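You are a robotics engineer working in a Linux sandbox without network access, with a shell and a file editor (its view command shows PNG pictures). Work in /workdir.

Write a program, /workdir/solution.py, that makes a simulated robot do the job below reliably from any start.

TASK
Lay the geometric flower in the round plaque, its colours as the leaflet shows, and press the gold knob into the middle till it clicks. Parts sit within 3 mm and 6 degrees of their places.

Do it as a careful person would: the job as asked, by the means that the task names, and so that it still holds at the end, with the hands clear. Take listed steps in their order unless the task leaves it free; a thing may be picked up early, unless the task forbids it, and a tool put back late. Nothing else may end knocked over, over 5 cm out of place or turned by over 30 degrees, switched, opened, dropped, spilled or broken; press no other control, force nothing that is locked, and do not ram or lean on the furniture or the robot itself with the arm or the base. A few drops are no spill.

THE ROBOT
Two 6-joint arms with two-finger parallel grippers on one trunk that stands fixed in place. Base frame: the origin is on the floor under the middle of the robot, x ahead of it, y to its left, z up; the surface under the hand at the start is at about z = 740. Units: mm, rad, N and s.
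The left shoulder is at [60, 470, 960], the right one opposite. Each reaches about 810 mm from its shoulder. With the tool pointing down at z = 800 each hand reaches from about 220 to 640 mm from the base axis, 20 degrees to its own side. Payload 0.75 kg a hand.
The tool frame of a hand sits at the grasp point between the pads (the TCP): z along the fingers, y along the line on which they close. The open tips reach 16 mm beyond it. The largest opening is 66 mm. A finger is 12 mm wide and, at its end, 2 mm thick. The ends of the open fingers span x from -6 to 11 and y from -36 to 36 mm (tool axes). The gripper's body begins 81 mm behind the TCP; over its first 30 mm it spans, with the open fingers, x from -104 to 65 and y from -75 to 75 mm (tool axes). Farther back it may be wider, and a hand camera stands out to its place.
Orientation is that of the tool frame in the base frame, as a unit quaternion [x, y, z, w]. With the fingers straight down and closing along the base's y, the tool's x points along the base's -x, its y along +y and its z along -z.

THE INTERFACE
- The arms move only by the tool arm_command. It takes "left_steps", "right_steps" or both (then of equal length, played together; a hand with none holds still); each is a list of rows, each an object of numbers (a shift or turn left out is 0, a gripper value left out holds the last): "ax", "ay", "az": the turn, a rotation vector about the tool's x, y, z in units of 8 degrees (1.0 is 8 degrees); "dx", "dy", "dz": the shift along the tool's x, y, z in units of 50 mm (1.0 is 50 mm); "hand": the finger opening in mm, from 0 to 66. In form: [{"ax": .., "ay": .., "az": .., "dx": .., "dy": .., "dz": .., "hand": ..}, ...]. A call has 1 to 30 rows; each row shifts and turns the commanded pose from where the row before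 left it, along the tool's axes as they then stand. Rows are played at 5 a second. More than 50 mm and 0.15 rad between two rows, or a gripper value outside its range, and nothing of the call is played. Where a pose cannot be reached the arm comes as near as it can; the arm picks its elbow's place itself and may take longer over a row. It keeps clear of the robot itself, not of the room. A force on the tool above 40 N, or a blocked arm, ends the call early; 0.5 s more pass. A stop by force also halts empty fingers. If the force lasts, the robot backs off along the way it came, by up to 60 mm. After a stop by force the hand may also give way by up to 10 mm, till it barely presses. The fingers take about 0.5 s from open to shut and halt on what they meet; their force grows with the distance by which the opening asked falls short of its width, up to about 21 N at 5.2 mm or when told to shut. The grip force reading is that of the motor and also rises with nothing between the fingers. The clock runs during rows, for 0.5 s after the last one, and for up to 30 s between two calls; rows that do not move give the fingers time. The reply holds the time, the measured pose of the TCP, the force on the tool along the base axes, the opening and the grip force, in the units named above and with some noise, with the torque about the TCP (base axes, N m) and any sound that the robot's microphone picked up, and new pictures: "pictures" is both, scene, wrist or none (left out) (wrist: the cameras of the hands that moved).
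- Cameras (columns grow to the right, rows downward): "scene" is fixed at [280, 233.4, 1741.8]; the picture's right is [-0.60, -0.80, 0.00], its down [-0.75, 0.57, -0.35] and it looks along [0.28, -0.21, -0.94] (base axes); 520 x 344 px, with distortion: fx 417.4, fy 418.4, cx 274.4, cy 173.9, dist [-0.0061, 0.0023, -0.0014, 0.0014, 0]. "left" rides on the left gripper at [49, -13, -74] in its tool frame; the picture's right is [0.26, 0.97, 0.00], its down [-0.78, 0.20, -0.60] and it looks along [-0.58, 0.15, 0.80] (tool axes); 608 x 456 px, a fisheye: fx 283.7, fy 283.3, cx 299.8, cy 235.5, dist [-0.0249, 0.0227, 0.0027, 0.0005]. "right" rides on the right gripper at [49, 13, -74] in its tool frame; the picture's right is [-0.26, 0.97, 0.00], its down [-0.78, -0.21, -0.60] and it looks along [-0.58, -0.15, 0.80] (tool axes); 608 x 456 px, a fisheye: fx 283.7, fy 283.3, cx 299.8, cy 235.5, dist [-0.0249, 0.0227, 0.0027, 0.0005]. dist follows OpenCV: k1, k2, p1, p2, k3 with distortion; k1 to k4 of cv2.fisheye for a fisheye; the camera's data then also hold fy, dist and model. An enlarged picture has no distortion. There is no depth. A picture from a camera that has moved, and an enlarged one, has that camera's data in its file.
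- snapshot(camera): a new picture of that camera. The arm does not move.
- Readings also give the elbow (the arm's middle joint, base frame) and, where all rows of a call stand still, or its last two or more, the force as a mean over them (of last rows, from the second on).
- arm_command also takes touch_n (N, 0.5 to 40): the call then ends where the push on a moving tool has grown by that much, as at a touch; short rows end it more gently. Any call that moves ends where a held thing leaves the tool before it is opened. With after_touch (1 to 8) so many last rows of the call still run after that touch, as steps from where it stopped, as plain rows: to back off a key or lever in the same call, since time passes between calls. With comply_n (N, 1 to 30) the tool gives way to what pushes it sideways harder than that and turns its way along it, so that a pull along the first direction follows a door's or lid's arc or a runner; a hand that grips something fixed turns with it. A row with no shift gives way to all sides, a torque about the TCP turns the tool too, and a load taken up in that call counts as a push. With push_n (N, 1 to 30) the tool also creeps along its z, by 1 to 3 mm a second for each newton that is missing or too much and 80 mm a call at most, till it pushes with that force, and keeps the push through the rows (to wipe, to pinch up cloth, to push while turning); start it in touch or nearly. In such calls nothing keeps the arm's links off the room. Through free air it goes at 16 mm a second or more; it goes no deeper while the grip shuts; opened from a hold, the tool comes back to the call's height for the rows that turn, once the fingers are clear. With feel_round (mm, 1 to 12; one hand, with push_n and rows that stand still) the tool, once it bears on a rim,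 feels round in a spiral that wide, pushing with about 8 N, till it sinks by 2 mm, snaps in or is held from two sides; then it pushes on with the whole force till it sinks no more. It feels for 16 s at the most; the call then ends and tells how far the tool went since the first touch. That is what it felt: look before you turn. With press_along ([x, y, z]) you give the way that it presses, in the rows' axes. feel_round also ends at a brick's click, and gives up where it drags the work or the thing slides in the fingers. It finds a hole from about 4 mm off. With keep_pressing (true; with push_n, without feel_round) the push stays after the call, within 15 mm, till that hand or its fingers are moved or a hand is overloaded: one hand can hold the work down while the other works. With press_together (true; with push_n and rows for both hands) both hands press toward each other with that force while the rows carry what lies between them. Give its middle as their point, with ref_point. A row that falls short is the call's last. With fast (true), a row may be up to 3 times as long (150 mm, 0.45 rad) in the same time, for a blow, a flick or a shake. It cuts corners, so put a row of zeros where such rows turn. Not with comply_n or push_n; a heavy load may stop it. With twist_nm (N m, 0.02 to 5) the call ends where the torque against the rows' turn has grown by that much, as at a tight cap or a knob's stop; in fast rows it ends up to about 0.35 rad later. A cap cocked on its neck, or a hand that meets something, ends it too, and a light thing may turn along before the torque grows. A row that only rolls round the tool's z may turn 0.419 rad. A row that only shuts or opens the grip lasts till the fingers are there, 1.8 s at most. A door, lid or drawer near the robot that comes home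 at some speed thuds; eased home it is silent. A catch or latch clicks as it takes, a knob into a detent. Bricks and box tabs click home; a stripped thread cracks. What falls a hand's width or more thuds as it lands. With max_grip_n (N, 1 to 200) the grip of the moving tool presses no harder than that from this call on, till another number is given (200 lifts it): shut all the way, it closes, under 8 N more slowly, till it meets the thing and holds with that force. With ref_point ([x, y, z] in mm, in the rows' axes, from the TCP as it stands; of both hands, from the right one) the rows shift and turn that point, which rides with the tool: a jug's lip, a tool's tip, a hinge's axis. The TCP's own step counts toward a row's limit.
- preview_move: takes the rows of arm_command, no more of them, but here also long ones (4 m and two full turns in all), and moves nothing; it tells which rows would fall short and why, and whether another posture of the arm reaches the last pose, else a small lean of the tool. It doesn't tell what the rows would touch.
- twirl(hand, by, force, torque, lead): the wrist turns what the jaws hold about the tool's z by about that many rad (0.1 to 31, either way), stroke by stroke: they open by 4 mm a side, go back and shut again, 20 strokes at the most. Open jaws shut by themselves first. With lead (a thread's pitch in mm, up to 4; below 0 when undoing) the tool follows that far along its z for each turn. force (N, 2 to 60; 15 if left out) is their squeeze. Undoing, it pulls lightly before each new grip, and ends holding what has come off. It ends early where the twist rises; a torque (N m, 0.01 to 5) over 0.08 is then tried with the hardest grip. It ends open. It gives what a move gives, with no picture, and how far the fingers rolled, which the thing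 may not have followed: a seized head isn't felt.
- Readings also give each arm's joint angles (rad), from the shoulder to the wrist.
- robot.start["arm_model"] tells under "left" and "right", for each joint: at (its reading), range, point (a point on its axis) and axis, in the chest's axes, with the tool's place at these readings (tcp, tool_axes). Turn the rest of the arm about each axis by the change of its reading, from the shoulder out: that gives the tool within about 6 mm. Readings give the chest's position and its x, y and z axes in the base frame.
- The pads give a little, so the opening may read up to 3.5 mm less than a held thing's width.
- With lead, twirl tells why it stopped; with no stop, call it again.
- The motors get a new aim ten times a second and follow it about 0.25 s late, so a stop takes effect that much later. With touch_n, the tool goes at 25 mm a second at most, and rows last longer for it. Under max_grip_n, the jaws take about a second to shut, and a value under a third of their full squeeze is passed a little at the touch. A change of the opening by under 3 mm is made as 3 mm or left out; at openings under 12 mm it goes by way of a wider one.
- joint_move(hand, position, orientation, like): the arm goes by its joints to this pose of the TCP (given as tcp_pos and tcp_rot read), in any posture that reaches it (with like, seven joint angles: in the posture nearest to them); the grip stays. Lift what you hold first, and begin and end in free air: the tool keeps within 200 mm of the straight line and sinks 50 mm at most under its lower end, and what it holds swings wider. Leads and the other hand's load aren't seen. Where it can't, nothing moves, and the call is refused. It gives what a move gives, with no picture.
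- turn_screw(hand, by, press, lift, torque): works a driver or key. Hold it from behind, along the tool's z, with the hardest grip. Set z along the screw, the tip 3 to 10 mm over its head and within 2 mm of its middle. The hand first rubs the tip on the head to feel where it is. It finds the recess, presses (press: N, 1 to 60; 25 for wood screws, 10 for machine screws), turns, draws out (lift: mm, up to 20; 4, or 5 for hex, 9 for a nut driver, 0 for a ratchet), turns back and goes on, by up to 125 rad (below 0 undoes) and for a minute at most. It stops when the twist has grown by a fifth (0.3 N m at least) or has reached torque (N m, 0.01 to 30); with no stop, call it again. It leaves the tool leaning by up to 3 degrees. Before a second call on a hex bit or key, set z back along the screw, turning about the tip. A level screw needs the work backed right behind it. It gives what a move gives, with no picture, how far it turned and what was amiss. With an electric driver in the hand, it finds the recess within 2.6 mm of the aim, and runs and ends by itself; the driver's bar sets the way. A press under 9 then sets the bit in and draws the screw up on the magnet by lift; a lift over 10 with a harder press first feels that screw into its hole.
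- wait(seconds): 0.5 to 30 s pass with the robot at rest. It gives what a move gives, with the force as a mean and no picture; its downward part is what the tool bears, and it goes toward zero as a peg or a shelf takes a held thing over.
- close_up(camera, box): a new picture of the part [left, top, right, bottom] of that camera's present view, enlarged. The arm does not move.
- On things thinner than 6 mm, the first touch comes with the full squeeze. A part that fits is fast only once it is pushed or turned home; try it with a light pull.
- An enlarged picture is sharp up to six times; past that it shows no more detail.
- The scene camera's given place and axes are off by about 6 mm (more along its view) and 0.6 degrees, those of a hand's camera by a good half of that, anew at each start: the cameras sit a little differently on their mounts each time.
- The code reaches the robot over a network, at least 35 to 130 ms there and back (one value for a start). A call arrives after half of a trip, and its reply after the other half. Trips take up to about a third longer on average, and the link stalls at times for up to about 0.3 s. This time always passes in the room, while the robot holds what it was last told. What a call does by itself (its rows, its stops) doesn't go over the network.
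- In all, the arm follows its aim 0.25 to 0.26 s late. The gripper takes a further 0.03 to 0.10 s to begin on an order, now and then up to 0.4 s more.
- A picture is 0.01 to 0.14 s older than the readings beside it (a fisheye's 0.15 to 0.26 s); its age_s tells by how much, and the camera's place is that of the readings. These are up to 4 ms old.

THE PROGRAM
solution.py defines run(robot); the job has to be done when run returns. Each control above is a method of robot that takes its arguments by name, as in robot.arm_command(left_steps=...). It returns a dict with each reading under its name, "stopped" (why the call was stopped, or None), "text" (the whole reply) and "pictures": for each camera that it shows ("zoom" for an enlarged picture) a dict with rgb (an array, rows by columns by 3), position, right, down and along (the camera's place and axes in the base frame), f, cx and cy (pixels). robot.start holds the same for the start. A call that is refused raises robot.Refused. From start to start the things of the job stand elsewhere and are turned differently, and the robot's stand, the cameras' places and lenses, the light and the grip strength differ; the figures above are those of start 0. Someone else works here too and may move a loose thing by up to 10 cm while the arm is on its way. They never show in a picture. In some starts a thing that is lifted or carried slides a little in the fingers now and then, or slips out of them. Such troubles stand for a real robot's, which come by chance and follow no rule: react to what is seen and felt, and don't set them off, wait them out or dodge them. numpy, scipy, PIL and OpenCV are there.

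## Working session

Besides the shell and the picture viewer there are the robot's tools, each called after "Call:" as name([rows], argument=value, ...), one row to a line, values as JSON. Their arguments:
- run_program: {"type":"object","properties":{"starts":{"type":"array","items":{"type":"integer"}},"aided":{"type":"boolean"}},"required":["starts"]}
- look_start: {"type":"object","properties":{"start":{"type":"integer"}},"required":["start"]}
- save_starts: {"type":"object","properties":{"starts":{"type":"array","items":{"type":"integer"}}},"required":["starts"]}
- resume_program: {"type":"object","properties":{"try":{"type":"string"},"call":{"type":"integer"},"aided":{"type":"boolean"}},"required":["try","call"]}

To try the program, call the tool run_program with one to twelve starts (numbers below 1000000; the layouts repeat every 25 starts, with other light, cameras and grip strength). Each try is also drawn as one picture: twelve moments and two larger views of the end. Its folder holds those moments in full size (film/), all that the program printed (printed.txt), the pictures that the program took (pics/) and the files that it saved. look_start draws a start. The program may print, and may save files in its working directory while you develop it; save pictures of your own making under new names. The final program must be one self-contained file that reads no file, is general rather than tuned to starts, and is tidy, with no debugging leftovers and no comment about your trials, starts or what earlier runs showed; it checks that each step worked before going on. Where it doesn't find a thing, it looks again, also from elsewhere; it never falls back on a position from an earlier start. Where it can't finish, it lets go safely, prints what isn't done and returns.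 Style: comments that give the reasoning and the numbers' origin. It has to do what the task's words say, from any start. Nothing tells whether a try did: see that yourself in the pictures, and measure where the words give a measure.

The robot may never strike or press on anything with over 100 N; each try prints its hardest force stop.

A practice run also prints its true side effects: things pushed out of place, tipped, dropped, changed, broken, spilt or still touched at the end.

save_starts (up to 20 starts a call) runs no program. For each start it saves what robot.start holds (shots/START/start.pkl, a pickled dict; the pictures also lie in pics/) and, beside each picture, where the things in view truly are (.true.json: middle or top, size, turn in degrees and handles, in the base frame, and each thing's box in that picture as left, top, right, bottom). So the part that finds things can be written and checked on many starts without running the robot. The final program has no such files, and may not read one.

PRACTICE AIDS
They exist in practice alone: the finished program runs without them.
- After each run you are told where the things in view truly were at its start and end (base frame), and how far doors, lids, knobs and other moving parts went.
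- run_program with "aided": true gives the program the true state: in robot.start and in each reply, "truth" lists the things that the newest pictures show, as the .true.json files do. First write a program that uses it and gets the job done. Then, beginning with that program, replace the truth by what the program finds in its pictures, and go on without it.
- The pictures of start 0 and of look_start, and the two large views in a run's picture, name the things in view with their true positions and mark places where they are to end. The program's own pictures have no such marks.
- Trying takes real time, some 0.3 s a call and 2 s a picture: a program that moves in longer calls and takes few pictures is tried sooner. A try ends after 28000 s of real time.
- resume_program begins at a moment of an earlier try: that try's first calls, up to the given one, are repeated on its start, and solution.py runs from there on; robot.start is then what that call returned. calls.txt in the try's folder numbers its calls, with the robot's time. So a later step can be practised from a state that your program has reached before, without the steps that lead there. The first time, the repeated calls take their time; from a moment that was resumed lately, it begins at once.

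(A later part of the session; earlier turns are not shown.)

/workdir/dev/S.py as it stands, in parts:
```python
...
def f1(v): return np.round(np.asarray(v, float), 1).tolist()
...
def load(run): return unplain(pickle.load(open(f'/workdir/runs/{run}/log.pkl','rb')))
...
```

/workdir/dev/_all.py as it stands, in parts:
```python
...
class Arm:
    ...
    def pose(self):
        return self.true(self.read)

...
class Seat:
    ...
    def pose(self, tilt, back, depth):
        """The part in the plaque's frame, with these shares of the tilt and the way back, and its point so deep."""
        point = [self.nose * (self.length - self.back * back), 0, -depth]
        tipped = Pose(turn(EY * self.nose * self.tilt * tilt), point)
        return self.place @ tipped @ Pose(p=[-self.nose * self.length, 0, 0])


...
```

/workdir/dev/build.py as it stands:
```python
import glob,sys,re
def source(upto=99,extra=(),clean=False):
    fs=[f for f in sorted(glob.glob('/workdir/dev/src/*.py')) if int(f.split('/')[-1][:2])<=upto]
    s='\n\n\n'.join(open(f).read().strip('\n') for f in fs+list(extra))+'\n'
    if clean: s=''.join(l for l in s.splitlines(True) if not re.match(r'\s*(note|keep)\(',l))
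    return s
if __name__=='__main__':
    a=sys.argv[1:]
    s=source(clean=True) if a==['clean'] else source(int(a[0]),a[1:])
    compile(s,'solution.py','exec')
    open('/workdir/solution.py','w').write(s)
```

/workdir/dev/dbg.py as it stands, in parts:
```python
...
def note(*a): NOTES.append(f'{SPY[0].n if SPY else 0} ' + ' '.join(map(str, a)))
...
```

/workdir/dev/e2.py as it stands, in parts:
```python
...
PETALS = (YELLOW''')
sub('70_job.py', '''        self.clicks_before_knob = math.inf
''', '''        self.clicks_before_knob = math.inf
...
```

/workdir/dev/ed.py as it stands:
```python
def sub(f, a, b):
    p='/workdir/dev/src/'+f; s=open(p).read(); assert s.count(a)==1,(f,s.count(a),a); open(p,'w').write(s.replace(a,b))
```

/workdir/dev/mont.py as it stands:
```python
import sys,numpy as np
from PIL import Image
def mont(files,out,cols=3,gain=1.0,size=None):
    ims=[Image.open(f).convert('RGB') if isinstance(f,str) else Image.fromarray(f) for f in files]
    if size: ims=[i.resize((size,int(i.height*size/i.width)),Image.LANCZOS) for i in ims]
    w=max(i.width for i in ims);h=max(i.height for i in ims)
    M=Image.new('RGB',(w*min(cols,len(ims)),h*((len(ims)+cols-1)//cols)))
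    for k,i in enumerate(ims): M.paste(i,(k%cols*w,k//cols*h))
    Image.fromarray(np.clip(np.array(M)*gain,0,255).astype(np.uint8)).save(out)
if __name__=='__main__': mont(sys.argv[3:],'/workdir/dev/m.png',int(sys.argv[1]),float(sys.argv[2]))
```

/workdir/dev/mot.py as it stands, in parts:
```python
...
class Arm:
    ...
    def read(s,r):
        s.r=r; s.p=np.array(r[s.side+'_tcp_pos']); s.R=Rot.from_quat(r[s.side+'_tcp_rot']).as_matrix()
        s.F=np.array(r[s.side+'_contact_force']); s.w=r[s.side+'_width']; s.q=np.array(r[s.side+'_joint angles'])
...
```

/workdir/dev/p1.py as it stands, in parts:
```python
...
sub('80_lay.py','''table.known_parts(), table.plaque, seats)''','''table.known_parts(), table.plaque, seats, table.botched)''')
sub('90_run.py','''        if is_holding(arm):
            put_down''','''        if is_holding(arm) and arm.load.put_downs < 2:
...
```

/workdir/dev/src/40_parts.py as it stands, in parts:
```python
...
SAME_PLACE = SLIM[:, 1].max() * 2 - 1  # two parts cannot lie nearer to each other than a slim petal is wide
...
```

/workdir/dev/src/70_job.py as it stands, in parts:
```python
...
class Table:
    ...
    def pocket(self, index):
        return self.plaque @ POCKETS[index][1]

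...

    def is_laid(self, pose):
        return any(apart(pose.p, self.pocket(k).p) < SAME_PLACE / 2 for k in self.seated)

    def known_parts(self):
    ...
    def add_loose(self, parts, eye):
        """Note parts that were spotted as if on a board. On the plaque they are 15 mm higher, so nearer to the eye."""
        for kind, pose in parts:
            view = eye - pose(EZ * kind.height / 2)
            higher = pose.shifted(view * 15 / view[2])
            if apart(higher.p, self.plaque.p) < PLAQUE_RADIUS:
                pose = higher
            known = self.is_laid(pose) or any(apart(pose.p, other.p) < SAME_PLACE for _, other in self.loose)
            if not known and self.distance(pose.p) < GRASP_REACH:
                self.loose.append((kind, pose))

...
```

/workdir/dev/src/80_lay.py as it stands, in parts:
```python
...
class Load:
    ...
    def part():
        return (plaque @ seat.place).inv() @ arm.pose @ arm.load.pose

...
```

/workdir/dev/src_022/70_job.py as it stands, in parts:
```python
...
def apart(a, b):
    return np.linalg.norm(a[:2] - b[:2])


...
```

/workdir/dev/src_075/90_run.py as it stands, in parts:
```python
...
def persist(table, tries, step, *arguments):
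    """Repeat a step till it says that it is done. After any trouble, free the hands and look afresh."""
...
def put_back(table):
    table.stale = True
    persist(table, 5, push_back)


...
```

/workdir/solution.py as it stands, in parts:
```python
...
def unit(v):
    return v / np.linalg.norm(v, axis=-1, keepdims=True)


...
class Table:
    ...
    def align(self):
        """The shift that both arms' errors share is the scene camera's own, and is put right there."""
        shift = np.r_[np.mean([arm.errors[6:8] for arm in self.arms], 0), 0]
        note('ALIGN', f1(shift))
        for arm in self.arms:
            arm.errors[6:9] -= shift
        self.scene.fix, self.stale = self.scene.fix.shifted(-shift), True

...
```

```bash
cd /workdir/runs; for s in 176 147; do echo == $s; sed -n '/INJECT drop/,$p' 077_start$s/notes.txt | grep -E "INJECT|FACE|find|LAY FLAT|ASKEW|TROUBLE|width|PUT|STOPPED|UNSURE \{" | cut -c1-100 | sed -E 's/gold knob/K/' | head -64 | tr '\n' ';' ; echo; done; cd ../dev; cat > t7.py <<'E'
from S import *
ims=[]
for s in sys.argv[1:]:
    L=load(s)
    P=[e for e in L if e['tag']=='patch']
    for e in [P[0],P[len(P)//2],P[-1]]:
        print(s,e['n'],f1(e['rough'].p),e['patch']); ims+=[p.rgb for p in e['pics']]
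mont(ims,'m.png',4,1.2,500)
E
python3 t7.py 077_start176 077_start147
```

```text
== 176
463 INJECT drop [409.9, 27.6, 762.0];465 TROUBLE injected drop ;477 find K [380.3, 29.7, 767.4] [0.5, 4.3, 0.1] 0.59;479 find K [385.3, 31.3, 765.2] [30.0, 11.1, 3.5] 0.75;479 FACE 13.74 2.53;479 find K [385.5, 31.3, 765.1] [28.8, 11.4, 3.7] 0.69;479 FACE 13.61 2.56;482 find K [389.7, 27.3, 762.2] [14.2, 2.2, 0.8] 0.53;482 TROUBLE a K is not where it was seen ;509 TROUBLE no loose K is in sight and within reach ;534 TROUBLE no loose K is in sight and within reach ;546 find K [379.6, 29.3, 767.6] [-0.3, 7.1, 0.4] 0.58;548 find K [380.4, 26.7, 778.7] [13.4, 4.5, -0.5] 0.42;548 find K [385.1, 30.8, 766.6] [29.6, 9.6, 2.9] 0.54;548 ASKEW K [384.7, 30.7, 770.0] 45.0 16.3;558 width 19.8;559 LAY FLAT [305.0, 245.0, 748.0] [-137.0, 0.0, 137.5] -23.9;585 find K [315.0, 256.7, 736.5] [-0.9, 1.1, 0.1] 0.83;585 FACE 13.82 4.25;588 find K [315.0, 256.8, 736.9] [0.1, 0.7, -0.0] 0.83;588 FACE 13.3 3.89;592 width 26.6;593 INJECT drop [329.3, -31.9, 762.0];595 TROUBLE injected drop ;614 find K [328.1, -31.4, 772.0] [-0.3, 1.0, -0.0] 0.78;614 find K [328.1, -31.4, 772.0] [-0.2, 1.0, -0.0] 0.79;614 find K [325.6, 13.4, 753.1] [3.2, 2.5, -0.2] 0.41;616 find K [328.2, -32.0, 772.5] [-0.3, 0.3, 0.0] 0.82;616 find K [328.2, -31.8, 772.5] [0.2, 0.1, -0.0] 0.79;616 TROUBLE a K is not where it was seen ;633 find K [328.2, -31.2, 772.0] [0.0, 0.7, -0.0] 0.81;633 find K [328.2, -31.1, 771.9] [0.1, 0.6, -0.1] 0.81;633 find K [327.6, 9.2, 752.9] [-7.3, -1.0, 0.3] 0.41;635 find K [328.1, -31.9, 772.3] [0.1, 0.1, -0.0] 0.79;635 find K [328.1, -31.9, 772.3] [0.1, 0.1, -0.0] 0.79;635 TROUBLE a K is not where it was seen ;662 find K [328.2, -31.4, 771.7] [-0.4, 0.5, -0.0] 0.78;662 find K [328.1, -31.5, 771.8] [-0.4,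 0.8, -0.1] 0.8;662 find K [320.5, -0.6, 770.6] [-9.1, -4.7, 0.6] 0.43;664 find K [328.3, -31.9, 772.6] [-0.0, 0.4, 0.0] 0.8;664 find K [328.3, -31.9, 772.6] [-0.0, 0.4, 0.0] 0.8;664 TROUBLE a K is not where it was seen ;694 find K [392.6, 24.6, 772.4] [14.7, 4.7, 0.7] 0.38;696 find K [406.8, 11.3, 758.6] [-15.5, -23.5, 4.6] 0.36;696 TROUBLE a K is not where it was seen ;723 find K [327.7, -31.6, 772.1] [-0.5, 0.9, 0.0] 0.8;723 find K [327.6, -31.6, 772.1] [-0.4, 1.0, -0.1] 0.8;723 find K [323.3, 6.9, 759.6] [-18.3, 0.0, 0.5] 0.48;725 find K [328.4, -31.8, 772.3] [0.1, 0.0, -0.0] 0.77;725 find K [328.4, -31.8, 772.3] [0.0, 0.0, -0.0] 0.77;725 TROUBLE a K is not where it was seen ;755 find K [392.9, 22.0, 765.2] [14.9, 4.3, 0.6] 0.42;757 find K [408.8, 20.4, 754.4] [5.1, -4.3, -0.2] 0.26;757 TROUBLE a K is not where it was seen ;784 find K [328.2, -31.7, 771.9] [-0.6, 0.8, -0.1] 0.78;784 find K [328.3, -31.7, 771.8] [-0.9, 0.4, 0.1] 0.78;784 find K [324.5, 11.3, 755.4] [1.6, 6.8, -0.1] 0.41;786 find K [328.4, -31.7, 772.0] [0.3, -0.7, -0.0] 0.8;786 find K [328.4, -31.7, 772.0] [0.2, -0.7, -0.0] 0.8;786 TROUBLE a K is not where it was seen ;813 find K [327.9, -31.3, 772.0] [0.1, 1.3, -0.1] 0.8;813 find K [327.9, -31.4, 772.0] [0.0, 1.2, -0.0] 0.8;813 find K [320.1, 0.1, 769.1] [-22.1, 0.3, 0.5] 0.46;815 find K [328.2, -32.0, 772.4] [-0.7, 0.4, 0.1] 0.77;
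== 147
450 INJECT drop [372.0, 7.4, 762.0];452 TROUBLE injected drop ;464 find K [366.9, 1.9, 764.4] [-36.0, -7.7, 4.2] 0.76;464 FACE 20.75 3.99;464 find K [366.9, 1.9, 764.4] [-36.0, -7.6, 4.2] 0.78;464 FACE 20.74 3.99;466 find K [359.7, 5.9, 769.3] [3.6, 5.4, -0.1] 0.49;466 find K [359.7, 5.8, 769.4] [3.5, 5.5, -0.0] 0.49;466 ASKEW K [366.2, 8.7, 770.0] 135.0 27.6;476 width 0.0;476 TROUBLE a K did not come between the fingers ;489 find K [362.3, 5.3, 762.7] [-24.6, 9.3, -1.5] 0.76;489 FACE 14.58 3.43;489 find K [362.4, 5.3, 762.5] [-24.6, 9.1, -1.6] 0.76;489 FACE 14.58 3.45;492 find K [363.4, 6.4, 760.4] [-19.5, 5.7, -0.8] 0.7;492 FACE 15.94 4.09;492 find K [363.4, 6.4, 760.4] [-19.5, 5.6, -1.0] 0.7;492 FACE 15.94 4.09;492 TROUBLE a K is not where it was seen ;524 find K [362.4, 5.0, 762.6] [-25.1, 9.2, -2.1] 0.76;524 FACE 14.75 3.51;524 find K [362.4, 5.0, 762.5] [-25.0, 9.3, -1.5] 0.76;524 FACE 14.75 3.53;527 find K [363.8, 7.3, 760.2] [-14.9, 4.4, 0.0] 0.83;527 FACE 13.3 4.92;527 find K [364.7, 14.0, 759.9] [11.1, 0.7, 0.1] 0.83;527 FACE 13.14 4.95;531 width 26.6;532 INJECT drop [366.5, 4.2, 762.0];534 TROUBLE injected drop ;564 find K [362.9, 12.6, 770.6] [-13.2, -9.6, 1.0] 0.62;564 FACE 27.06 5.42;564 find K [364.6, 13.8, 770.7] [-8.8, -16.4, 1.5] 0.62;564 FACE 26.85 5.41;566 find K [362.2, 14.6, 767.0] [19.1, -5.8, -1.6] 0.51;566 find K [362.2, 14.6, 767.0] [19.1, -5.7, -1.6] 0.52;566 ASKEW K [364.8, 12.8, 770.0] 135.0 25.5;576 width 26.2;577 LAY FLAT [355.0, 270.0, 748.0] [180.0, 0.0, 145.9] 0.0;603 find K [365.2, 261.1, 738.4] [-0.6, 1.6, -0.0] 0.83;603 FACE 13.76 4.35;606 find K [365.8, 260.9, 738.7] [-0.7, 0.7, -0.0] 0.84;606 FACE 15.55 4.01;610 width 26.6;611 INJECT drop [358.9, 105.3, 762.0];613 TROUBLE injected drop ;625 find K [361.6, 104.4, 761.3] [-3.3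, 2.5, 0.2] 0.88;625 FACE 12.56 4.23;625 find K [361.5, 104.3, 761.4] [-3.5, 2.7, 0.2] 0.84;625 FACE 12.57 4.21;628 find K [361.7, 106.0, 761.3] [-0.2, 2.6, -0.1] 0.8;628 FACE 16.77 4.21;632 width 26.6;633 INJECT drop [318.8, 115.3, 762.0];635 TROUBLE injected drop ;653 find K [413.7, 53.0, 766.9] [23.6, -8.9, -3.1] 0.38;655 find K [417.4, 40.5, 754.0] [-4.3, -13.9, 1.2] 0.31;655 TROUBLE a K is not where it was seen ;673 find K [416.5, 48.0, 755.4] [13.7, 4.5, 0.3] 0.38;675 find K [415.6, 47.5, 751.9] [23.1, -0.6, -0.6] 0.34;675 TROUBLE a K is not where it was seen ;705 find K [414.2, 49.9, 760.6] [17.3, 4.6, 0.9] 0.39;707 find K [414.0, 45.6, 761.9] [2.7, 0.5, -0.1] 0.29;
077_start176 548 [384.7, 27.2, 760.7] [array([384.68,  30.67, 770.  ]), 0.7853981633974483, 16.26345443725586]
077_start176 725 [330.2, -39.3, 760.7] None
077_start176 847 [394.7, 17.8, 760.7] None
077_start147 466 [366.5, 10.0, 760.7] [array([366.21,   8.72, 770.  ]), 2.356194490192345, 27.577163696289062]
077_start147 675 [414.8, 50.9, 760.7] None
077_start147 846 [414.8, 51.1, 760.7] None
```

View /workdir/dev/m.png

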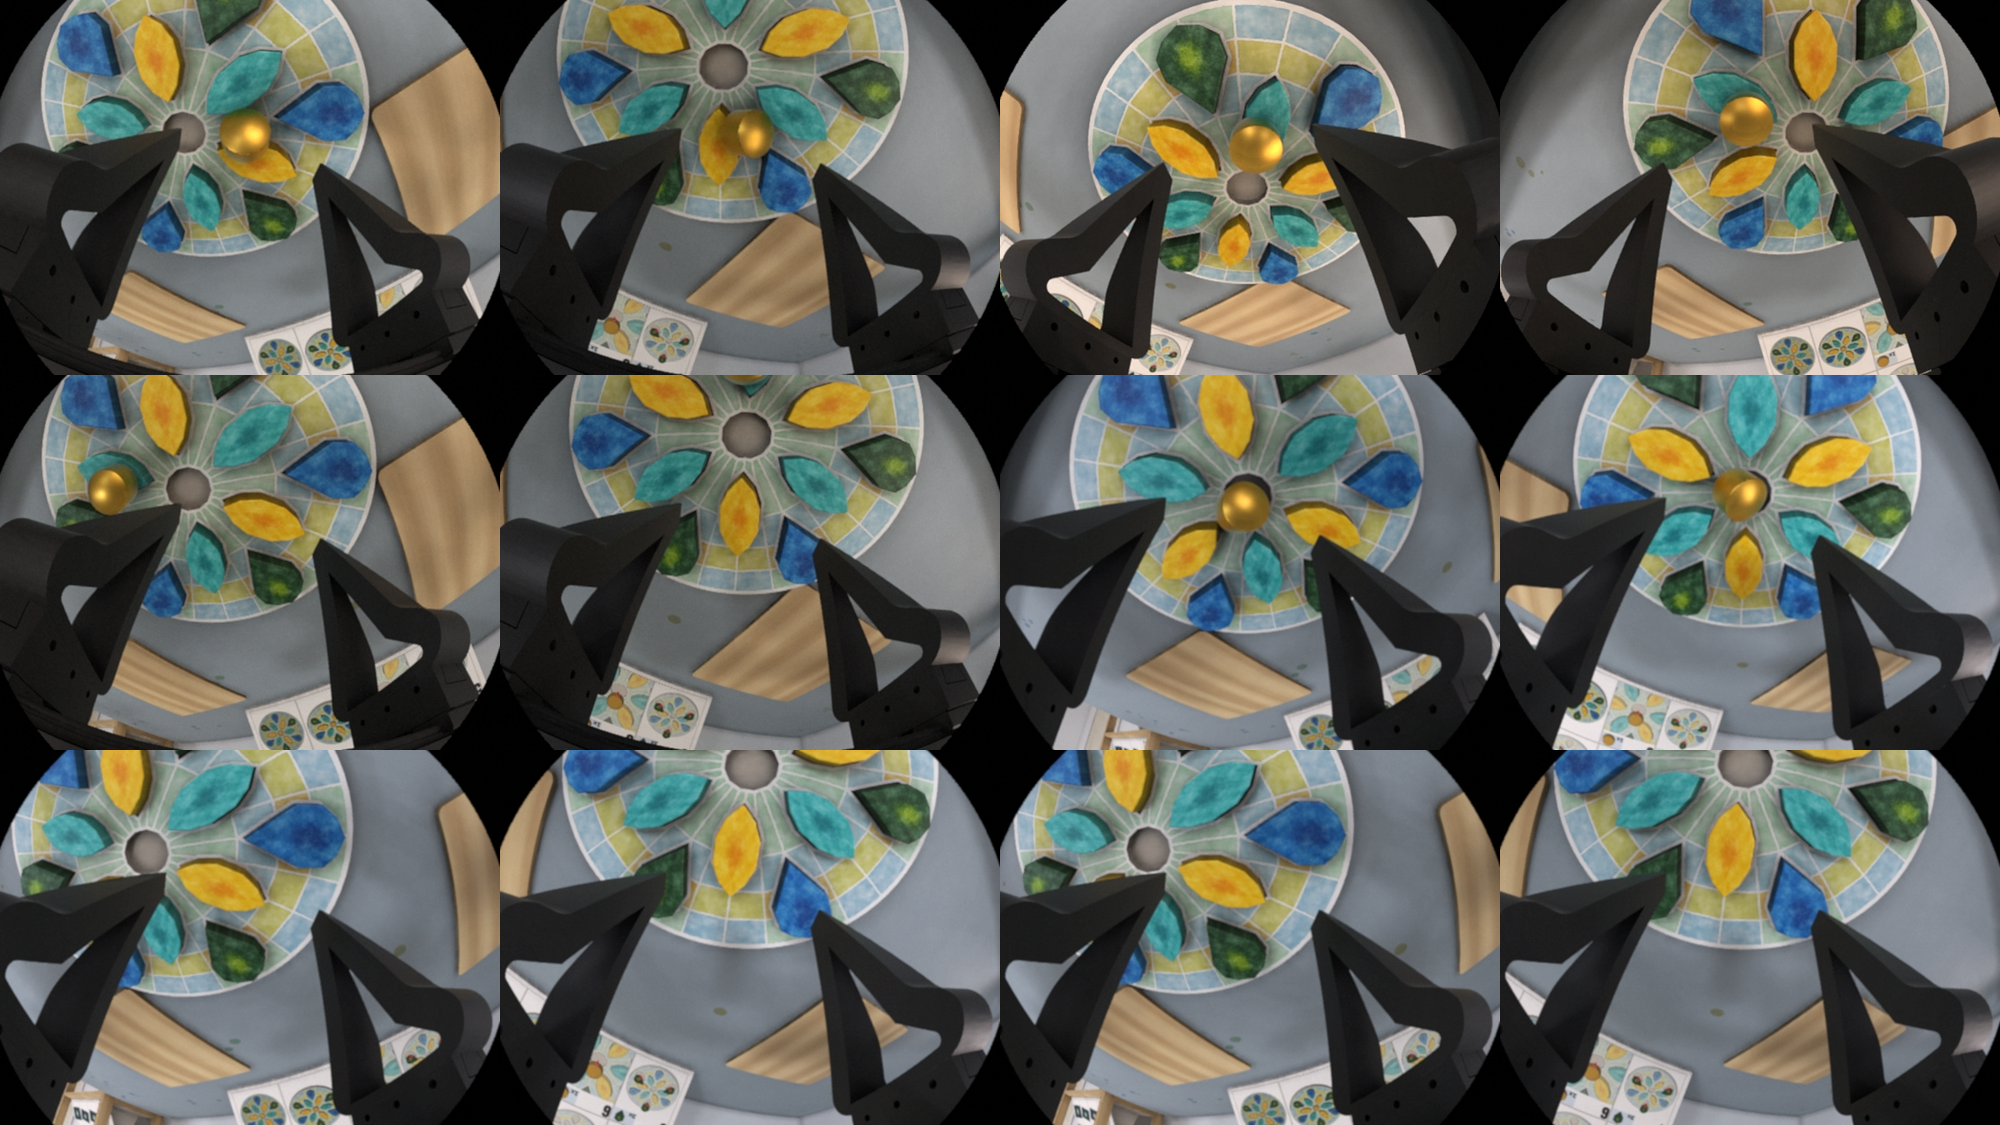

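View /workdir/runs/077_start147/film.png

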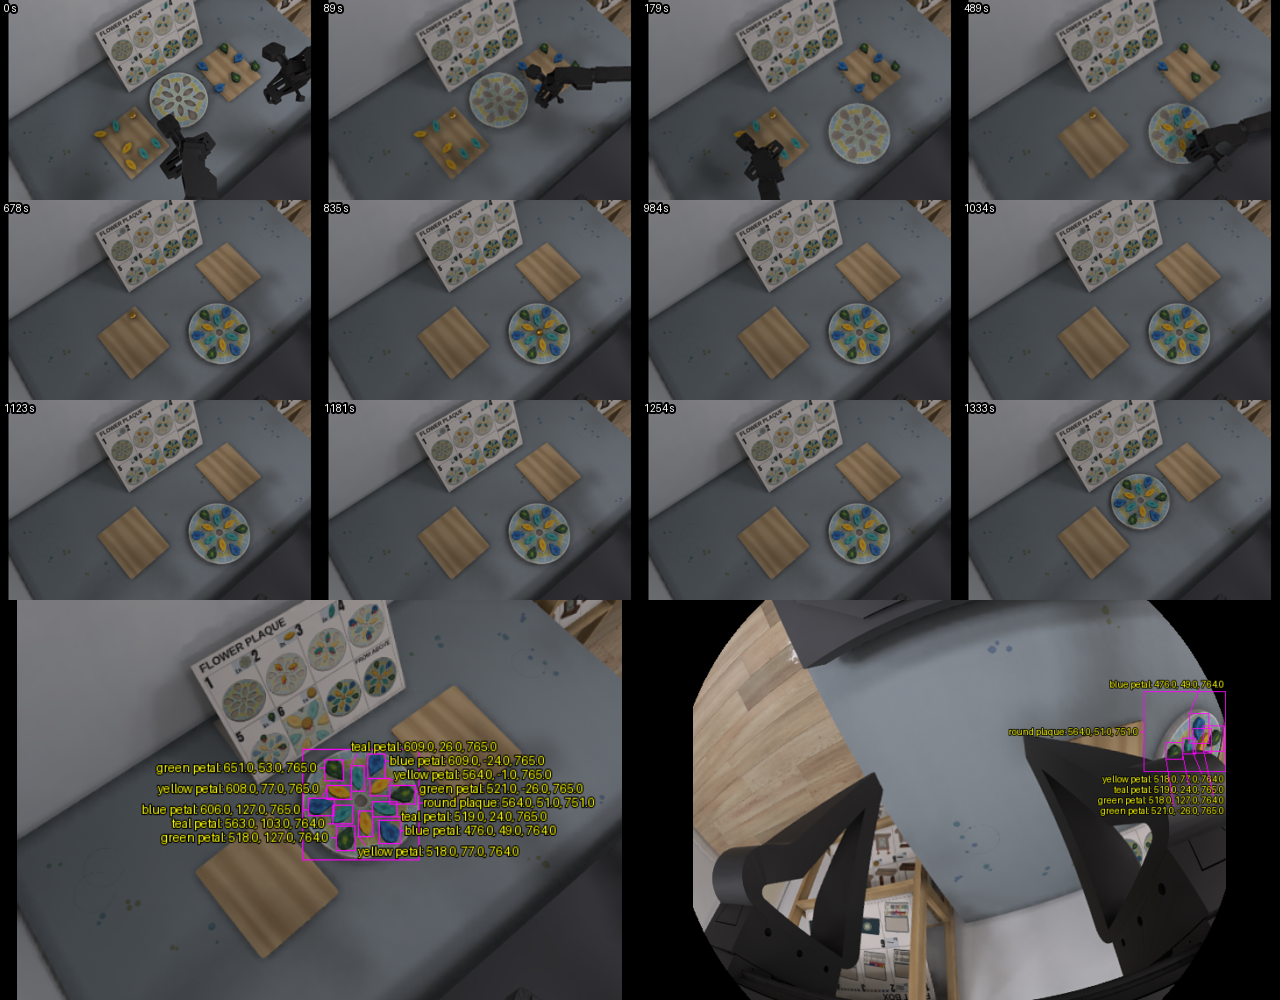

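```bash
cd /workdir/dev; grep -n "is_laid" src/*.py; cat > e3.py <<'E'
from ed import sub
sub('70_job.py', '''    def is_laid(self, pose):
        return any(apart(pose.p, self.pocket(k).p) < SAME_PLACE / 2 for k in self.seated)
''', '''    def is_laid(self, kind, pose):
        """Whether what was seen is a laid part. Something of another colour in its place has fallen onto it."""
        return any(self.pattern[k].colour == kind.colour and apart(pose.p, self.pocket(k).p) < SAME_PLACE / 2
                   for k in self.seated)
''')
import re
s=open('src/70_job.py').read(); s=s.replace('self.is_laid(pose)','self.is_laid(kind, pose)'); open('src/70_job.py','w').write(s)
E
python3 e3.py; grep -n "is_laid" src/*.py; cat src/75_slide.py; for s in 176 102; do grep -E "DRAW|BACK|spread|scene plaque" ../runs/077_start$s/notes.txt | awk '{k=$0; sub(/^[0-9]+ /,"",k); print}' | (head -8; echo ...; tail -8) | cut -c1-120; done
```

```text
src/70_job.py:45:    def is_laid(self, pose):
src/70_job.py:193:            known = self.is_laid(pose) or any(apart(pose.p, other.p) < SAME_PLACE for _, other in self.loose)
src/70_job.py:229:                    if kind is KNOB and share > 0.6 and not self.is_laid(pose) and shows_foot(picture, pose):
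src/70_job.py:234:                    if share > most and pose.tilt < 0.6 and not self.is_laid(pose):
src/70_job.py:45:    def is_laid(self, kind, pose):
src/70_job.py:195:            known = self.is_laid(kind, pose) or any(apart(pose.p, other.p) < SAME_PLACE for _, other in self.loose)
src/70_job.py:231:                    if kind is KNOB and share > 0.6 and not self.is_laid(kind, pose) and shows_foot(picture, pose):
src/70_job.py:236:                    if share > most and pose.tilt < 0.6 and not self.is_laid(kind, pose):
# ---------------------------------------------------------------- Moving the plaque

def segment_distances(points, a, b):
    s = np.clip((points - a) @ (b - a) / ((b - a) @ (b - a) + 1e-9), 0, 1)
    return np.linalg.norm(points - a - s[:, None] * (b - a), axis=1)


def working_place(table):
    """Where the plaque should lie for the arms to reach all pockets, with a free way there.

    At x = 362, as the arms read it, the hands that work at its near rim just keep clear of the robot's stand.
    """
    near = Pose(POINTING_DOWN, [362, 0, PLAQUE_Z])
    least = 2 * near.p[0] - np.mean([arm.reading(near).p[0] for arm in table.arms])
    obstacles = np.vstack([table.wood] + [pose(lifted(kind.outline))[:, :2] for kind, pose in table.loose])
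    jobs = {(table.nearest_arm(pose.p), k) for kind, pose in table.loose for k in table.open_pockets(kind)}

    def reach(arm, pocket):
        """A hand can lean along a pocket's length, which adds 110 mm to its reach, but not across it."""
        return apart(pocket.p, arm.shoulder) - 110 * abs(math.cos(pocket.yaw - arm.bearing(pocket.p)))

    def cost(goal):
        gap = segment_distances(obstacles, table.plaque.p[:2], goal.p[:2]).min(initial=999) - PLAQUE_RADIUS
        return max((reach(arm, goal @ POCKETS[k][1]) for arm, k in jobs), default=0) + 2 * max(0, 14 - gap)

    return min((Pose.flat(least + x, y, PLAQUE_Z, table.plaque.yaw)
                for x in range(0, 40, 6) for y in sorted(range(-60, 70, 5), key=abs)), key=cost)


def pushing_pose(arm, tips, drawing):
    """For drawing, the hands turn their narrow camera sides to each other; for pushing, the cameras face the plaque."""
    return arm.tips_at(tips, arm.sign * (1.1 if drawing else 0.1), 0.06)


def set_fingers(table, spots, drawing):
    """Lower each hand's closed fingertips at its spot in the plaque's frame.

    For drawing they go onto a pocket's floor, for pushing half way down the rim.
    """
    plaque = table.plaque
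    for arm, spot in zip(table.arms, spots):
        table.unpark(arm)
        table.travel(arm, pushing_pose(arm, plaque(spot) + EZ * 50, drawing), grip=66)
    for arm, spot in zip(table.arms, spots):
        arm.steer(pushing_pose(arm, plaque(spot) + EZ * 28, drawing))
        seen = table.see_plaque(arm.look())
        if apart(seen.p, plaque.p) > 20:
            raise Trouble("the plaque has been moved")
        top = pushing_pose(arm, seen(spot), drawing)
        arm.steer(top.shifted(EZ * 16), grip=0)
        if drawing:
            arm.steer(top.shifted(-EZ * POCKET_DEPTH), force=-3 * EZ, step=5)
        else:
            arm.steer(top.shifted(-EZ * PLAQUE_HEIGHT / 2), force=NO_FORCE, step=5)
        note('fingers', f1(arm.pose.p - top.p), f1(arm.lag), f1(math.degrees(math.pi - arm.pose.tilt)))
        if arm.pose.p[2] > top.p[2] - POCKET_DEPTH / 2:
            raise Trouble("the fingers came down on the plaque's top")


def slide(table, goal, drawing):
    """Move the plaque to a goal with both hands' fingertips, against its friction of about 15 N.

    One arm alone is too soft across its plane for that; two brace each other. They still trail by
    centimetres, so each stroke adds what is missing. It ends early if a finger slips off or an arm is held back.
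    """
    arms = table.arms

    def tips():
        return np.array([arm.pose(FINGERTIP) for arm in arms])

    starts = tips()
    ways = (goal @ table.plaque.inv())(starts) - starts
    ways += 10 * unit(ways)  # the room between the fingers and what they push on
    # Pushing runs along the arms' stiff planes, where long strokes would drive the force up to the robot's stop.
    stroke = 25 if drawing else 11
    length = np.linalg.norm(ways, axis=1).max()
    leans = [pushing_pose(arm, start, drawing).R for arm, start in zip(arms, starts)]
    for count in range(int(1.7 * length / stroke) + 6):
        now = tips()
        done, risen = ((now - starts) * ways).sum() / (ways * ways).sum() * length, (now - starts)[:, 2]
        forces = np.array([arm.force for arm in arms])
        note('slide', f1(done), f1(now), [(f1(a.lag), f1(a.force)) for a in arms])
        slipped = risen.max() > 7 or drawing and risen.min() < -7
        if done > length - 3 or slipped or max(np.linalg.norm(arm.lag) for arm in arms) > 62:
            break
        wanted = starts + ways * min(1, (done + stroke) / length)
        # The plaque fixes the distance between the hands, so they are moved as one rigid body.
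        spin = wrap(heading(wanted[0] - wanted[1]) - heading(now[0] - now[1]))
        strokes = (wanted - now).mean(0) + 0.5 * spin * np.cross(EZ, now - now.mean(0))
        if drawing:
            # The first pull lifts upright fingers by 2 mm, and leaning ones ride up the pocket's wall as on a ramp.
            # To press them down any further would only add friction.
            strokes[:, 2] = [-(1 + 12 * (math.pi - arm.pose.tilt)) * (count < 2) for arm in arms]
        else:
            # The strokes shrink as the force nears the robot's stop at 40 N. An arm that pushes outward also
            # bears down, which adds to the plaque's friction: the aim rises to keep that near 5 N.
            strokes *= np.clip((36 - np.linalg.norm(forces, axis=1).max()) / 14, 0.3, 1)
            strokes[:, 2] = np.clip(0.25 * (forces[:, 2] - 5) - 0.3 * risen, -1.5, 2)
        moves = {}
        for k, arm in enumerate(arms):
            lean = pushing_pose(arm, wanted[k], drawing).R
            change, leans[k] = turn_vector(lean @ leans[k].T), lean
            moves[arm] = [Pose(turn(s * change) @ arm.aim.R, arm.aim(FINGERTIP) + s * strokes[k]) @ Pose(p=-FINGERTIP)
                          for s in (1 / 3, 2 / 3, 1)]
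        play(moves, rest=2)
    # The load is taken off before the fingers rise, or they would spring forward.
    play({arm: arm.route(arm.aim, arm.read.shifted(-3 * unit(way)), 15) for arm, way in zip(arms, ways)}, rest=2)
    play({arm: [arm.aim.shifted(EZ * z) for z in (15, 30, 45, 60)] for arm in arms})
    table.stale = True


def draw_in(table):
    """Draw the plaque to its working place by two empty outer pockets. True once it is there, or as near as it gets."""
    plaque = table.plaque
    if not table.drawn:
        table.home, table.goal = plaque, working_place(table)
    travel = table.goal.p - plaque.p
    spots = [POCKETS[k][1]([8, 0, 0]) for k in range(6, 12) if k not in table.seated]
    pairs = [(a, b) for a in spots for b in spots if (plaque(a) - plaque(b))[1] > 150]  # a hand is 150 mm wide
    note('DRAW', f1(plaque.p), f1(math.degrees(plaque.yaw)), 'goal', f1(table.goal.p), f1(math.degrees(table.goal.yaw)))
    # Each further draw gains less, so the goal widens.
    there = np.linalg.norm(travel) < 15 + 10 * table.drawn and abs(wrap(plaque.yaw - table.goal.yaw)) < 0.3
    if there or not pairs or table.draws >= 6:
        return True
    table.draws += 1

    def cost(pair):
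        """The arms pull best side by side and at about 530 mm from their shoulders."""
        points = plaque(pair) + travel / 2
        return sum(abs(apart(p, arm.shoulder) - 530) for p, arm in zip(points, table.arms)) + 0.3 * np.ptp(points[:, 0])

    set_fingers(table, min(pairs, key=cost), drawing=True)
    table.drawn += 1
    slide(table, table.goal, drawing=True)
    return False


def push_back(table):
    """Push the plaque back to where it was found. True once it is there, well within the task's 5 cm."""
    if table.home is None or apart(table.home.p, table.plaque.p) < 35:
        return True
    travel = table.home.p - table.plaque.p
    note('BACK', f1(table.plaque.p), f1(math.degrees(table.plaque.yaw)), 'home', f1(table.home.p), f1(math.degrees(table.home.yaw)))
    if abs(heading(travel)) > 1.2:
        raise Trouble("the plaque lies beside or beyond its place, where the hands cannot push it from")
    behind = math.pi + np.clip(0.6 * heading(travel), -0.3, 0.3) - table.plaque.yaw
    # At 50 degrees to each side the fingers cradle the disc, and each arm pushes along its stiff plane.
    # They go farther round where the robot's stand leaves them no room there.
    for spread in np.radians([50, 56, 62, 68]):
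        spots = [(PLAQUE_RADIUS + 14) * level(behind + side * spread) for side in (-1, 1)]
        if all(arm.reaches(Pose(tool_axes(arm.sign * 0.1), table.plaque(spot) - 6 * EX), 0.07)
               for arm, spot in zip(table.arms, spots)):
            break
    note('spread', f1(math.degrees(spread)))
    set_fingers(table, spots, drawing=False)
    slide(table, table.plaque.shifted(travel), drawing=False)
    return False
8 scene plaque 775 [505.9, -42.7, 771.1] [0.0, 0.1, -29.4]
38 scene plaque 771 [508.8, -46.4, 762.1] [0.0, -0.0, 30.5]
65 scene plaque 769 [508.8, -46.3, 762.1] [0.0, 0.0, 30.5]
67 scene plaque 768 [509.6, -44.9, 761.5] [-0.0, 0.0, 30.5]
71 DRAW [509.5, -44.7, 762.0] 30.5 goal [363.5, -5.0, 762.0] 30.5
99 scene plaque 774 [363.1, -6.1, 763.2] [0.1, -0.1, 31.3]
103 DRAW [363.3, -6.4, 762.0] 31.3 goal [363.5, -5.0, 762.0] 30.5
130 DRAW [362.4, -7.5, 762.0] 31.3 goal [363.5, -5.0, 762.0] 30.5
...
8 scene plaque 775 [525.1, 103.8, 765.6] [0.1, -0.2, 27.1]
39 scene plaque 771 [522.6, 101.9, 762.0] [-0.0, 0.0, 27.0]
63 scene plaque 773 [522.6, 101.8, 762.0] [-0.0, 0.0, 27.1]
65 scene plaque 773 [520.9, 103.7, 762.0] [-0.0, 0.1, 27.1]
69 DRAW [520.9, 103.8, 762.0] 27.1 goal [360.5, 40.0, 762.0] 27.1
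98 scene plaque 770 [362.6, 41.2, 762.5] [0.0, -0.0, 24.0]
102 DRAW [362.6, 41.2, 762.0] 24.0 goal [360.5, 40.0, 762.0] 27.1
129 DRAW [361.3, 40.5, 762.0] 24.0 goal [360.5, 40.0, 762.0] 27.1
...
```

```bash
cd /workdir/dev; cat > t8.py <<'E'
import glob,re
out=[]
for f in sorted(glob.glob('/workdir/runs/0[4-7]*/notes.txt')):
    N=open(f).read().split('\n'); B=[i for i,l in enumerate(N) if ' BACK ' in l]
    if not B: continue
    m=re.search(r'BACK \[(.*?)\] (\S+) home \[(.*?)\] (\S+)',N[B[0]]); y0,yh=float(m[2]),float(m[4])
    S=[l for l in N[B[0]:] if 'scene plaque' in l]
    if not S: continue
    ye=float(S[-1].split(',')[-1].strip(' ]'))
    w=lambda a:(a+30)%60-30
    sp=[l.split()[-1] for l in N if ' spread ' in l]
    out.append((abs(w(ye-yh)),f.split('/')[-2],round(w(y0-yh),1),round(w(ye-y0),1),len(B),sp,m[1],m[3]))
out.sort(reverse=True); print(len(out))
for o in out[:14]: print(round(o[0],1),*o[1:])
E
python3 t8.py; sed -n '/ BACK /,$p' ../runs/077_start176/notes.txt | grep -E "slide|fingers|spread" | cut -c1-170
```

```text
100
17.0 077_start176 0.7 -17.7 2 ['62.0', '50.0'] 363.4, -6.5, 762.0 509.5, -44.7, 762.0
13.7 077_start102 -3.2 16.9 2 ['62.0', '50.0'] 362.6, 41.2, 762.0 520.9, 103.8, 762.0
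12.4 076_start176 0.9 -13.3 2 ['62.0', '50.0'] 363.4, -6.6, 762.0 509.1, -44.3, 762.0
9.0 075_start126 0.9 -9.9 2 ['56.0', '56.0'] 360.8, -6.4, 762.0 508.6, -43.3, 762.0
8.7 061_start158 -1.7 -7.0 2 ['50.0', '50.0'] 365.1, 1.4, 762.0 590.3, -58.6, 762.0
6.9 057_start133 0.7 -7.6 2 ['50.0', '50.0'] 368.5, 4.9, 762.0 591.5, -56.4, 762.0
6.7 075_start148 0.3 6.4 2 ['68.0', '56.0'] 355.6, 23.9, 762.0 551.6, 50.3, 762.0
6.3 054_start115 -0.8 -5.5 2 ['50.0', '50.0'] 361.3, -9.6, 762.0 534.4, 2.2, 762.0
6.1 065_start158 1.2 -7.3 2 ['50.0', '50.0'] 363.9, 4.7, 762.0 589.7, -58.5, 762.0
5.6 057_start117 3.2 2.4 1 ['50.0'] 359.7, 19.2, 762.0 551.4, 42.7, 762.0
5.3 054_start127 -3.8 9.1 2 ['50.0', '50.0'] 360.8, 38.6, 762.0 519.3, 106.9, 762.0
4.5 048_start71 1.2 3.3 2 ['50.0', '50.0'] 364.8, -14.0, 762.0 588.4, -49.9, 762.0
4.0 057_start126 1.4 -5.4 2 ['50.0', '50.0'] 362.6, -7.5, 762.0 508.6, -44.1, 762.0
4.0 050_start87 1.5 2.5 1 ['50.0'] 361.9, 6.7, 762.0 557.7, 5.6, 762.0
856 spread 62.0
864 fingers [0.0, 0.4, -12.1] [-0.7, 0.9, -2.2] 0.0
868 fingers [1.8, -0.7, -11.6] [0.6, -1.5, -1.7] 0.2
868 slide 0.0 [[317.2, 125.8, 749.1], [281.1, -117.8, 749.7]] [([-0.7, 0.9, -2.2], [-0.2, -0.4, 0.5]), ([0.6, -1.5, -1.7], [0.2, 0.7, 1.4])]
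869 slide 6.4 [[323.2, 125.0, 745.5], [286.8, -122.9, 746.0]] [([-5.4, 2.8, -4.7], [-2.9, 2.7, -0.3]), ([-4.1, -3.8, -4.5], [-1.7, -3.1, 0.9])]
870 slide 16.9 [[333.5, 123.5, 744.9], [297.3, -124.6, 745.6]] [([-6.3, 2.7, -5.0], [-4.5, 4.3, 2.6]), ([-4.3, -4.2, -5.1], [-3.2, -3.3, 0.1])]
871 slide 20.5 [[333.5, 123.5, 744.9], [304.2, -126.8, 745.3]] [([-17.1, 4.5, -5.3], [-16.7, 15.1, 13.6]), ([-7.8, -4.0, -5.4], [-4.5, -5.3, 3.8])]
872 slide 24.5 [[340.0, 122.1, 745.1], [305.5, -127.4, 745.8]] [([-19.4, 4.7, -7.0], [-16.7, 14.5, 9.5]), ([-12.5, -3.2, -6.0], [-8.0, -7.1, 5.8])]
873 slide 31.9 [[352.9, 121.6, 745.7], [308.0, -126.7, 746.5]] [([-16.4, 6.2, -8.5], [-14.7, 14.6, 8.1]), ([-18.5, -0.6, -6.6], [-11.5, -7.4, 8.3])]
874 slide 43.0 [[366.2, 118.4, 747.6], [316.4, -127.9, 747.7]] [([-11.4, 6.9, -8.5], [-12.3, 12.8, 6.8]), ([-21.9, 2.6, -7.2], [-11.7, -5.8, 6.0])]
875 slide 53.4 [[375.9, 115.7, 749.6], [326.8, -130.7, 749.2]] [([-8.6, 8.4, -7.5], [-10.6, 12.8, 7.0]), ([-24.6, 5.3, -6.6], [-14.3, -6.0, 6.5])]
876 slide 75.3 [[382.3, 112.3, 749.9], [360.7, -146.6, 750.5]] [([-9.4, 9.2, -7.5], [-12.0, 12.6, 6.5]), ([-3.6, -5.7, -5.7], [-2.9, -3.1, 1.1])]
877 slide 80.5 [[390.0, 109.2, 749.8], [363.3, -144.8, 749.9]] [([-17.0, 6.9, -7.6], [-19.5, 18.8, 14.0]), ([-8.0, -3.5, -5.2], [-8.1, -6.3, 6.4])]
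878 slide 83.9 [[396.4, 108.3, 750.1], [363.7, -144.9, 750.1]] [([-16.0, 6.6, -9.3], [-17.2, 16.7, 9.5]), ([-10.8, -3.1, -5.3], [-9.9, -9.2, 8.9])]
879 slide 91.1 [[409.0, 107.3, 751.1], [365.8, -144.5, 750.4]] [([-12.4, 7.0, -9.4], [-13.8, 14.6, 6.1]), ([-15.6, -1.5, -6.0], [-14.1, -10.2, 10.2])]
880 slide 98.1 [[419.1, 106.4, 751.4], [370.2, -144.1, 750.8]] [([-11.6, 9.0, -8.7], [-16.6, 16.6, 9.1]), ([-23.0, 2.3, -6.7], [-18.3, -11.4, 13.2])]
881 slide 118.7 [[429.6, 103.4, 752.5], [398.2, -156.2, 752.8]] [([-6.7, 9.4, -8.2], [-12.4, 13.0, 7.0]), ([-4.9, -6.3, -6.2], [-1.9, -2.1, 1.8])]
882 slide 126.7 [[437.9, 98.9, 752.7], [405.6, -155.2, 751.8]] [([-10.9, 7.5, -7.4], [-16.5, 15.4, 11.0]), ([-6.6, -3.1, -5.7], [-5.8, -3.8, 3.0])]
883 slide 131.5 [[445.8, 97.3, 752.6], [406.8, -156.7, 751.4]] [([-12.3, 8.0, -7.9], [-18.7, 18.6, 11.6]), ([-12.4, -2.7, -5.1], [-12.3, -9.5, 10.8])]
884 slide 137.4 [[453.1, 96.5, 752.7], [411.1, -157.7, 751.3]] [([-10.4, 8.3, -8.3], [-18.2, 17.3, 9.7]), ([-13.6, -2.4, -6.2], [-14.9, -10.2, 10.6])]
885 slide 144.0 [[461.9, 95.3, 753.2], [415.6, -158.4, 751.8]] [([-7.9, 9.1, -8.1], [-16.8, 15.5, 7.9]), ([-16.6, -1.1, -6.7], [-16.2, -10.2, 10.1])]
886 slide 154.5 [[472.6, 93.9, 753.5], [425.8, -159.7, 752.0]] [([-4.4, 10.5, -7.4], [-15.4, 16.1, 9.3]), ([-16.9, 0.8, -7.2], [-16.6, -9.4, 10.4])]
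887 slide 166.5 [[476.7, 92.2, 753.7], [444.1, -167.4, 751.9]] [([-3.3, 11.7, -7.0], [-15.7, 17.0, 11.4]), ([-5.5, -3.6, -7.8], [-3.3, -3.3, 1.2])]
904 spread 50.0
912 fingers [-0.2, 0.5, -12.1] [-2.0, 1.5, -5.0] 0.1
916 fingers [0.7, 0.1, -11.4] [-0.1, -1.4, -2.2] 0.4
916 slide 0.0 [[382.1, 81.0, 749.7], [358.3, -129.9, 750.2]] [([-2.0, 1.5, -5.0], [-1.3, 1.1, 0.7]), ([-0.1, -1.4, -2.2], [0.1, 0.1, 1.2])]
917 slide 7.7 [[390.4, 80.3, 746.0], [364.7, -134.4, 746.3]] [([-4.6, 2.8, -7.7], [-3.0, 4.0, 1.8]), ([-4.3, -3.8, -5.2], [-2.4, -3.0, 0.0])]
918 slide 10.9 [[392.5, 79.7, 746.3], [369.1, -134.5, 746.3]] [([-13.2, 2.7, -7.4], [-12.7, 11.8, 7.1]), ([-11.0, -2.9, -5.3], [-10.0, -7.6, 7.2])]
919 slide 19.6 [[403.1, 79.0, 746.4], [376.0, -134.8, 746.7]] [([-13.8, 3.1, -8.8], [-14.0, 11.7, 6.0]), ([-14.7, -2.1, -6.7], [-11.8, -8.6, 7.5])]
920 slide 30.3 [[415.6, 78.2, 746.6], [385.0, -135.1, 746.9]] [([-11.5, 4.5, -10.0], [-11.6, 11.7, 3.5]), ([-17.0, -0.0, -8.2], [-13.6, -8.3, 5.9])]
921 slide 40.8 [[425.3, 76.2, 747.2], [395.8, -137.1, 747.3]] [([-10.7, 6.0, -9.9], [-14.0, 14.0, 5.7]), ([-18.1, 1.9, -9.0], [-12.3, -6.7, 3.2])]
922 slide 53.3 [[437.2, 72.4, 747.9], [408.2, -139.9, 748.4]] [([-8.2, 6.0, -10.3], [-13.0, 12.5, 4.1]), ([-17.4, 2.9, -8.4], [-12.3, -5.6, 5.7])]
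923 slide 60.1 [[443.8, 70.7, 748.8], [415.0, -141.1, 748.9]] [([-8.5, 6.6, -9.7], [-13.0, 12.4, 4.4]), ([-19.9, 4.3, -8.6], [-15.5, -8.7, 8.0])]
```

```bash
cd /workdir/dev; cat > e4.py <<'E'
from ed import sub
sub('75_slide.py', '''    # They go farther round where the robot's stand leaves them no room there.
''', '''    # They go farther round where the robot's stand leaves them no room there. The disc then rolls between them
    # and turns, so that push is only long enough to gain the room.
''')
sub('75_slide.py', '''            break
    note('spread',''', '''            break
        travel = unit(travel) * min(55, np.linalg.norm(travel))
    note('spread',''')
sub('90_run.py', 'persist(table, 5, push_back)', 'persist(table, 6, push_back)')
E
python3 e4.py; sed -n '/^def push_back/,$p' src/75_slide.py | tail -16
cat > inj5.py <<'E'
def make_flower(table):
    persist(table, 4, read_leaflet)
    for arm in table.arms:
        persist(table, 4, calibrate_arm, arm)
    table.align()
    persist(table, 8, draw_in)
E
python3 - <<'E'
import build
open('/workdir/solution.py','w').write(build.source(99,['inj5.py','dbg.py']))
E
```

```text
    if abs(heading(travel)) > 1.2:
        raise Trouble("the plaque lies beside or beyond its place, where the hands cannot push it from")
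    behind = math.pi + np.clip(0.6 * heading(travel), -0.3, 0.3) - table.plaque.yaw
    # At 50 degrees to each side the fingers cradle the disc, and each arm pushes along its stiff plane.
    # They go farther round where the robot's stand leaves them no room there. The disc then rolls between them
    # and turns, so that push is only long enough to gain the room.
    for spread in np.radians([50, 56, 62, 68]):
        spots = [(PLAQUE_RADIUS + 14) * level(behind + side * spread) for side in (-1, 1)]
        if all(arm.reaches(Pose(tool_axes(arm.sign * 0.1), table.plaque(spot) - 6 * EX), 0.07)
               for arm, spot in zip(table.arms, spots)):
            break
        travel = unit(travel) * min(55, np.linalg.norm(travel))
    note('spread', f1(math.degrees(spread)))
    set_fingers(table, spots, drawing=False)
    slide(table, table.plaque.shifted(travel), drawing=False)
    return False
```

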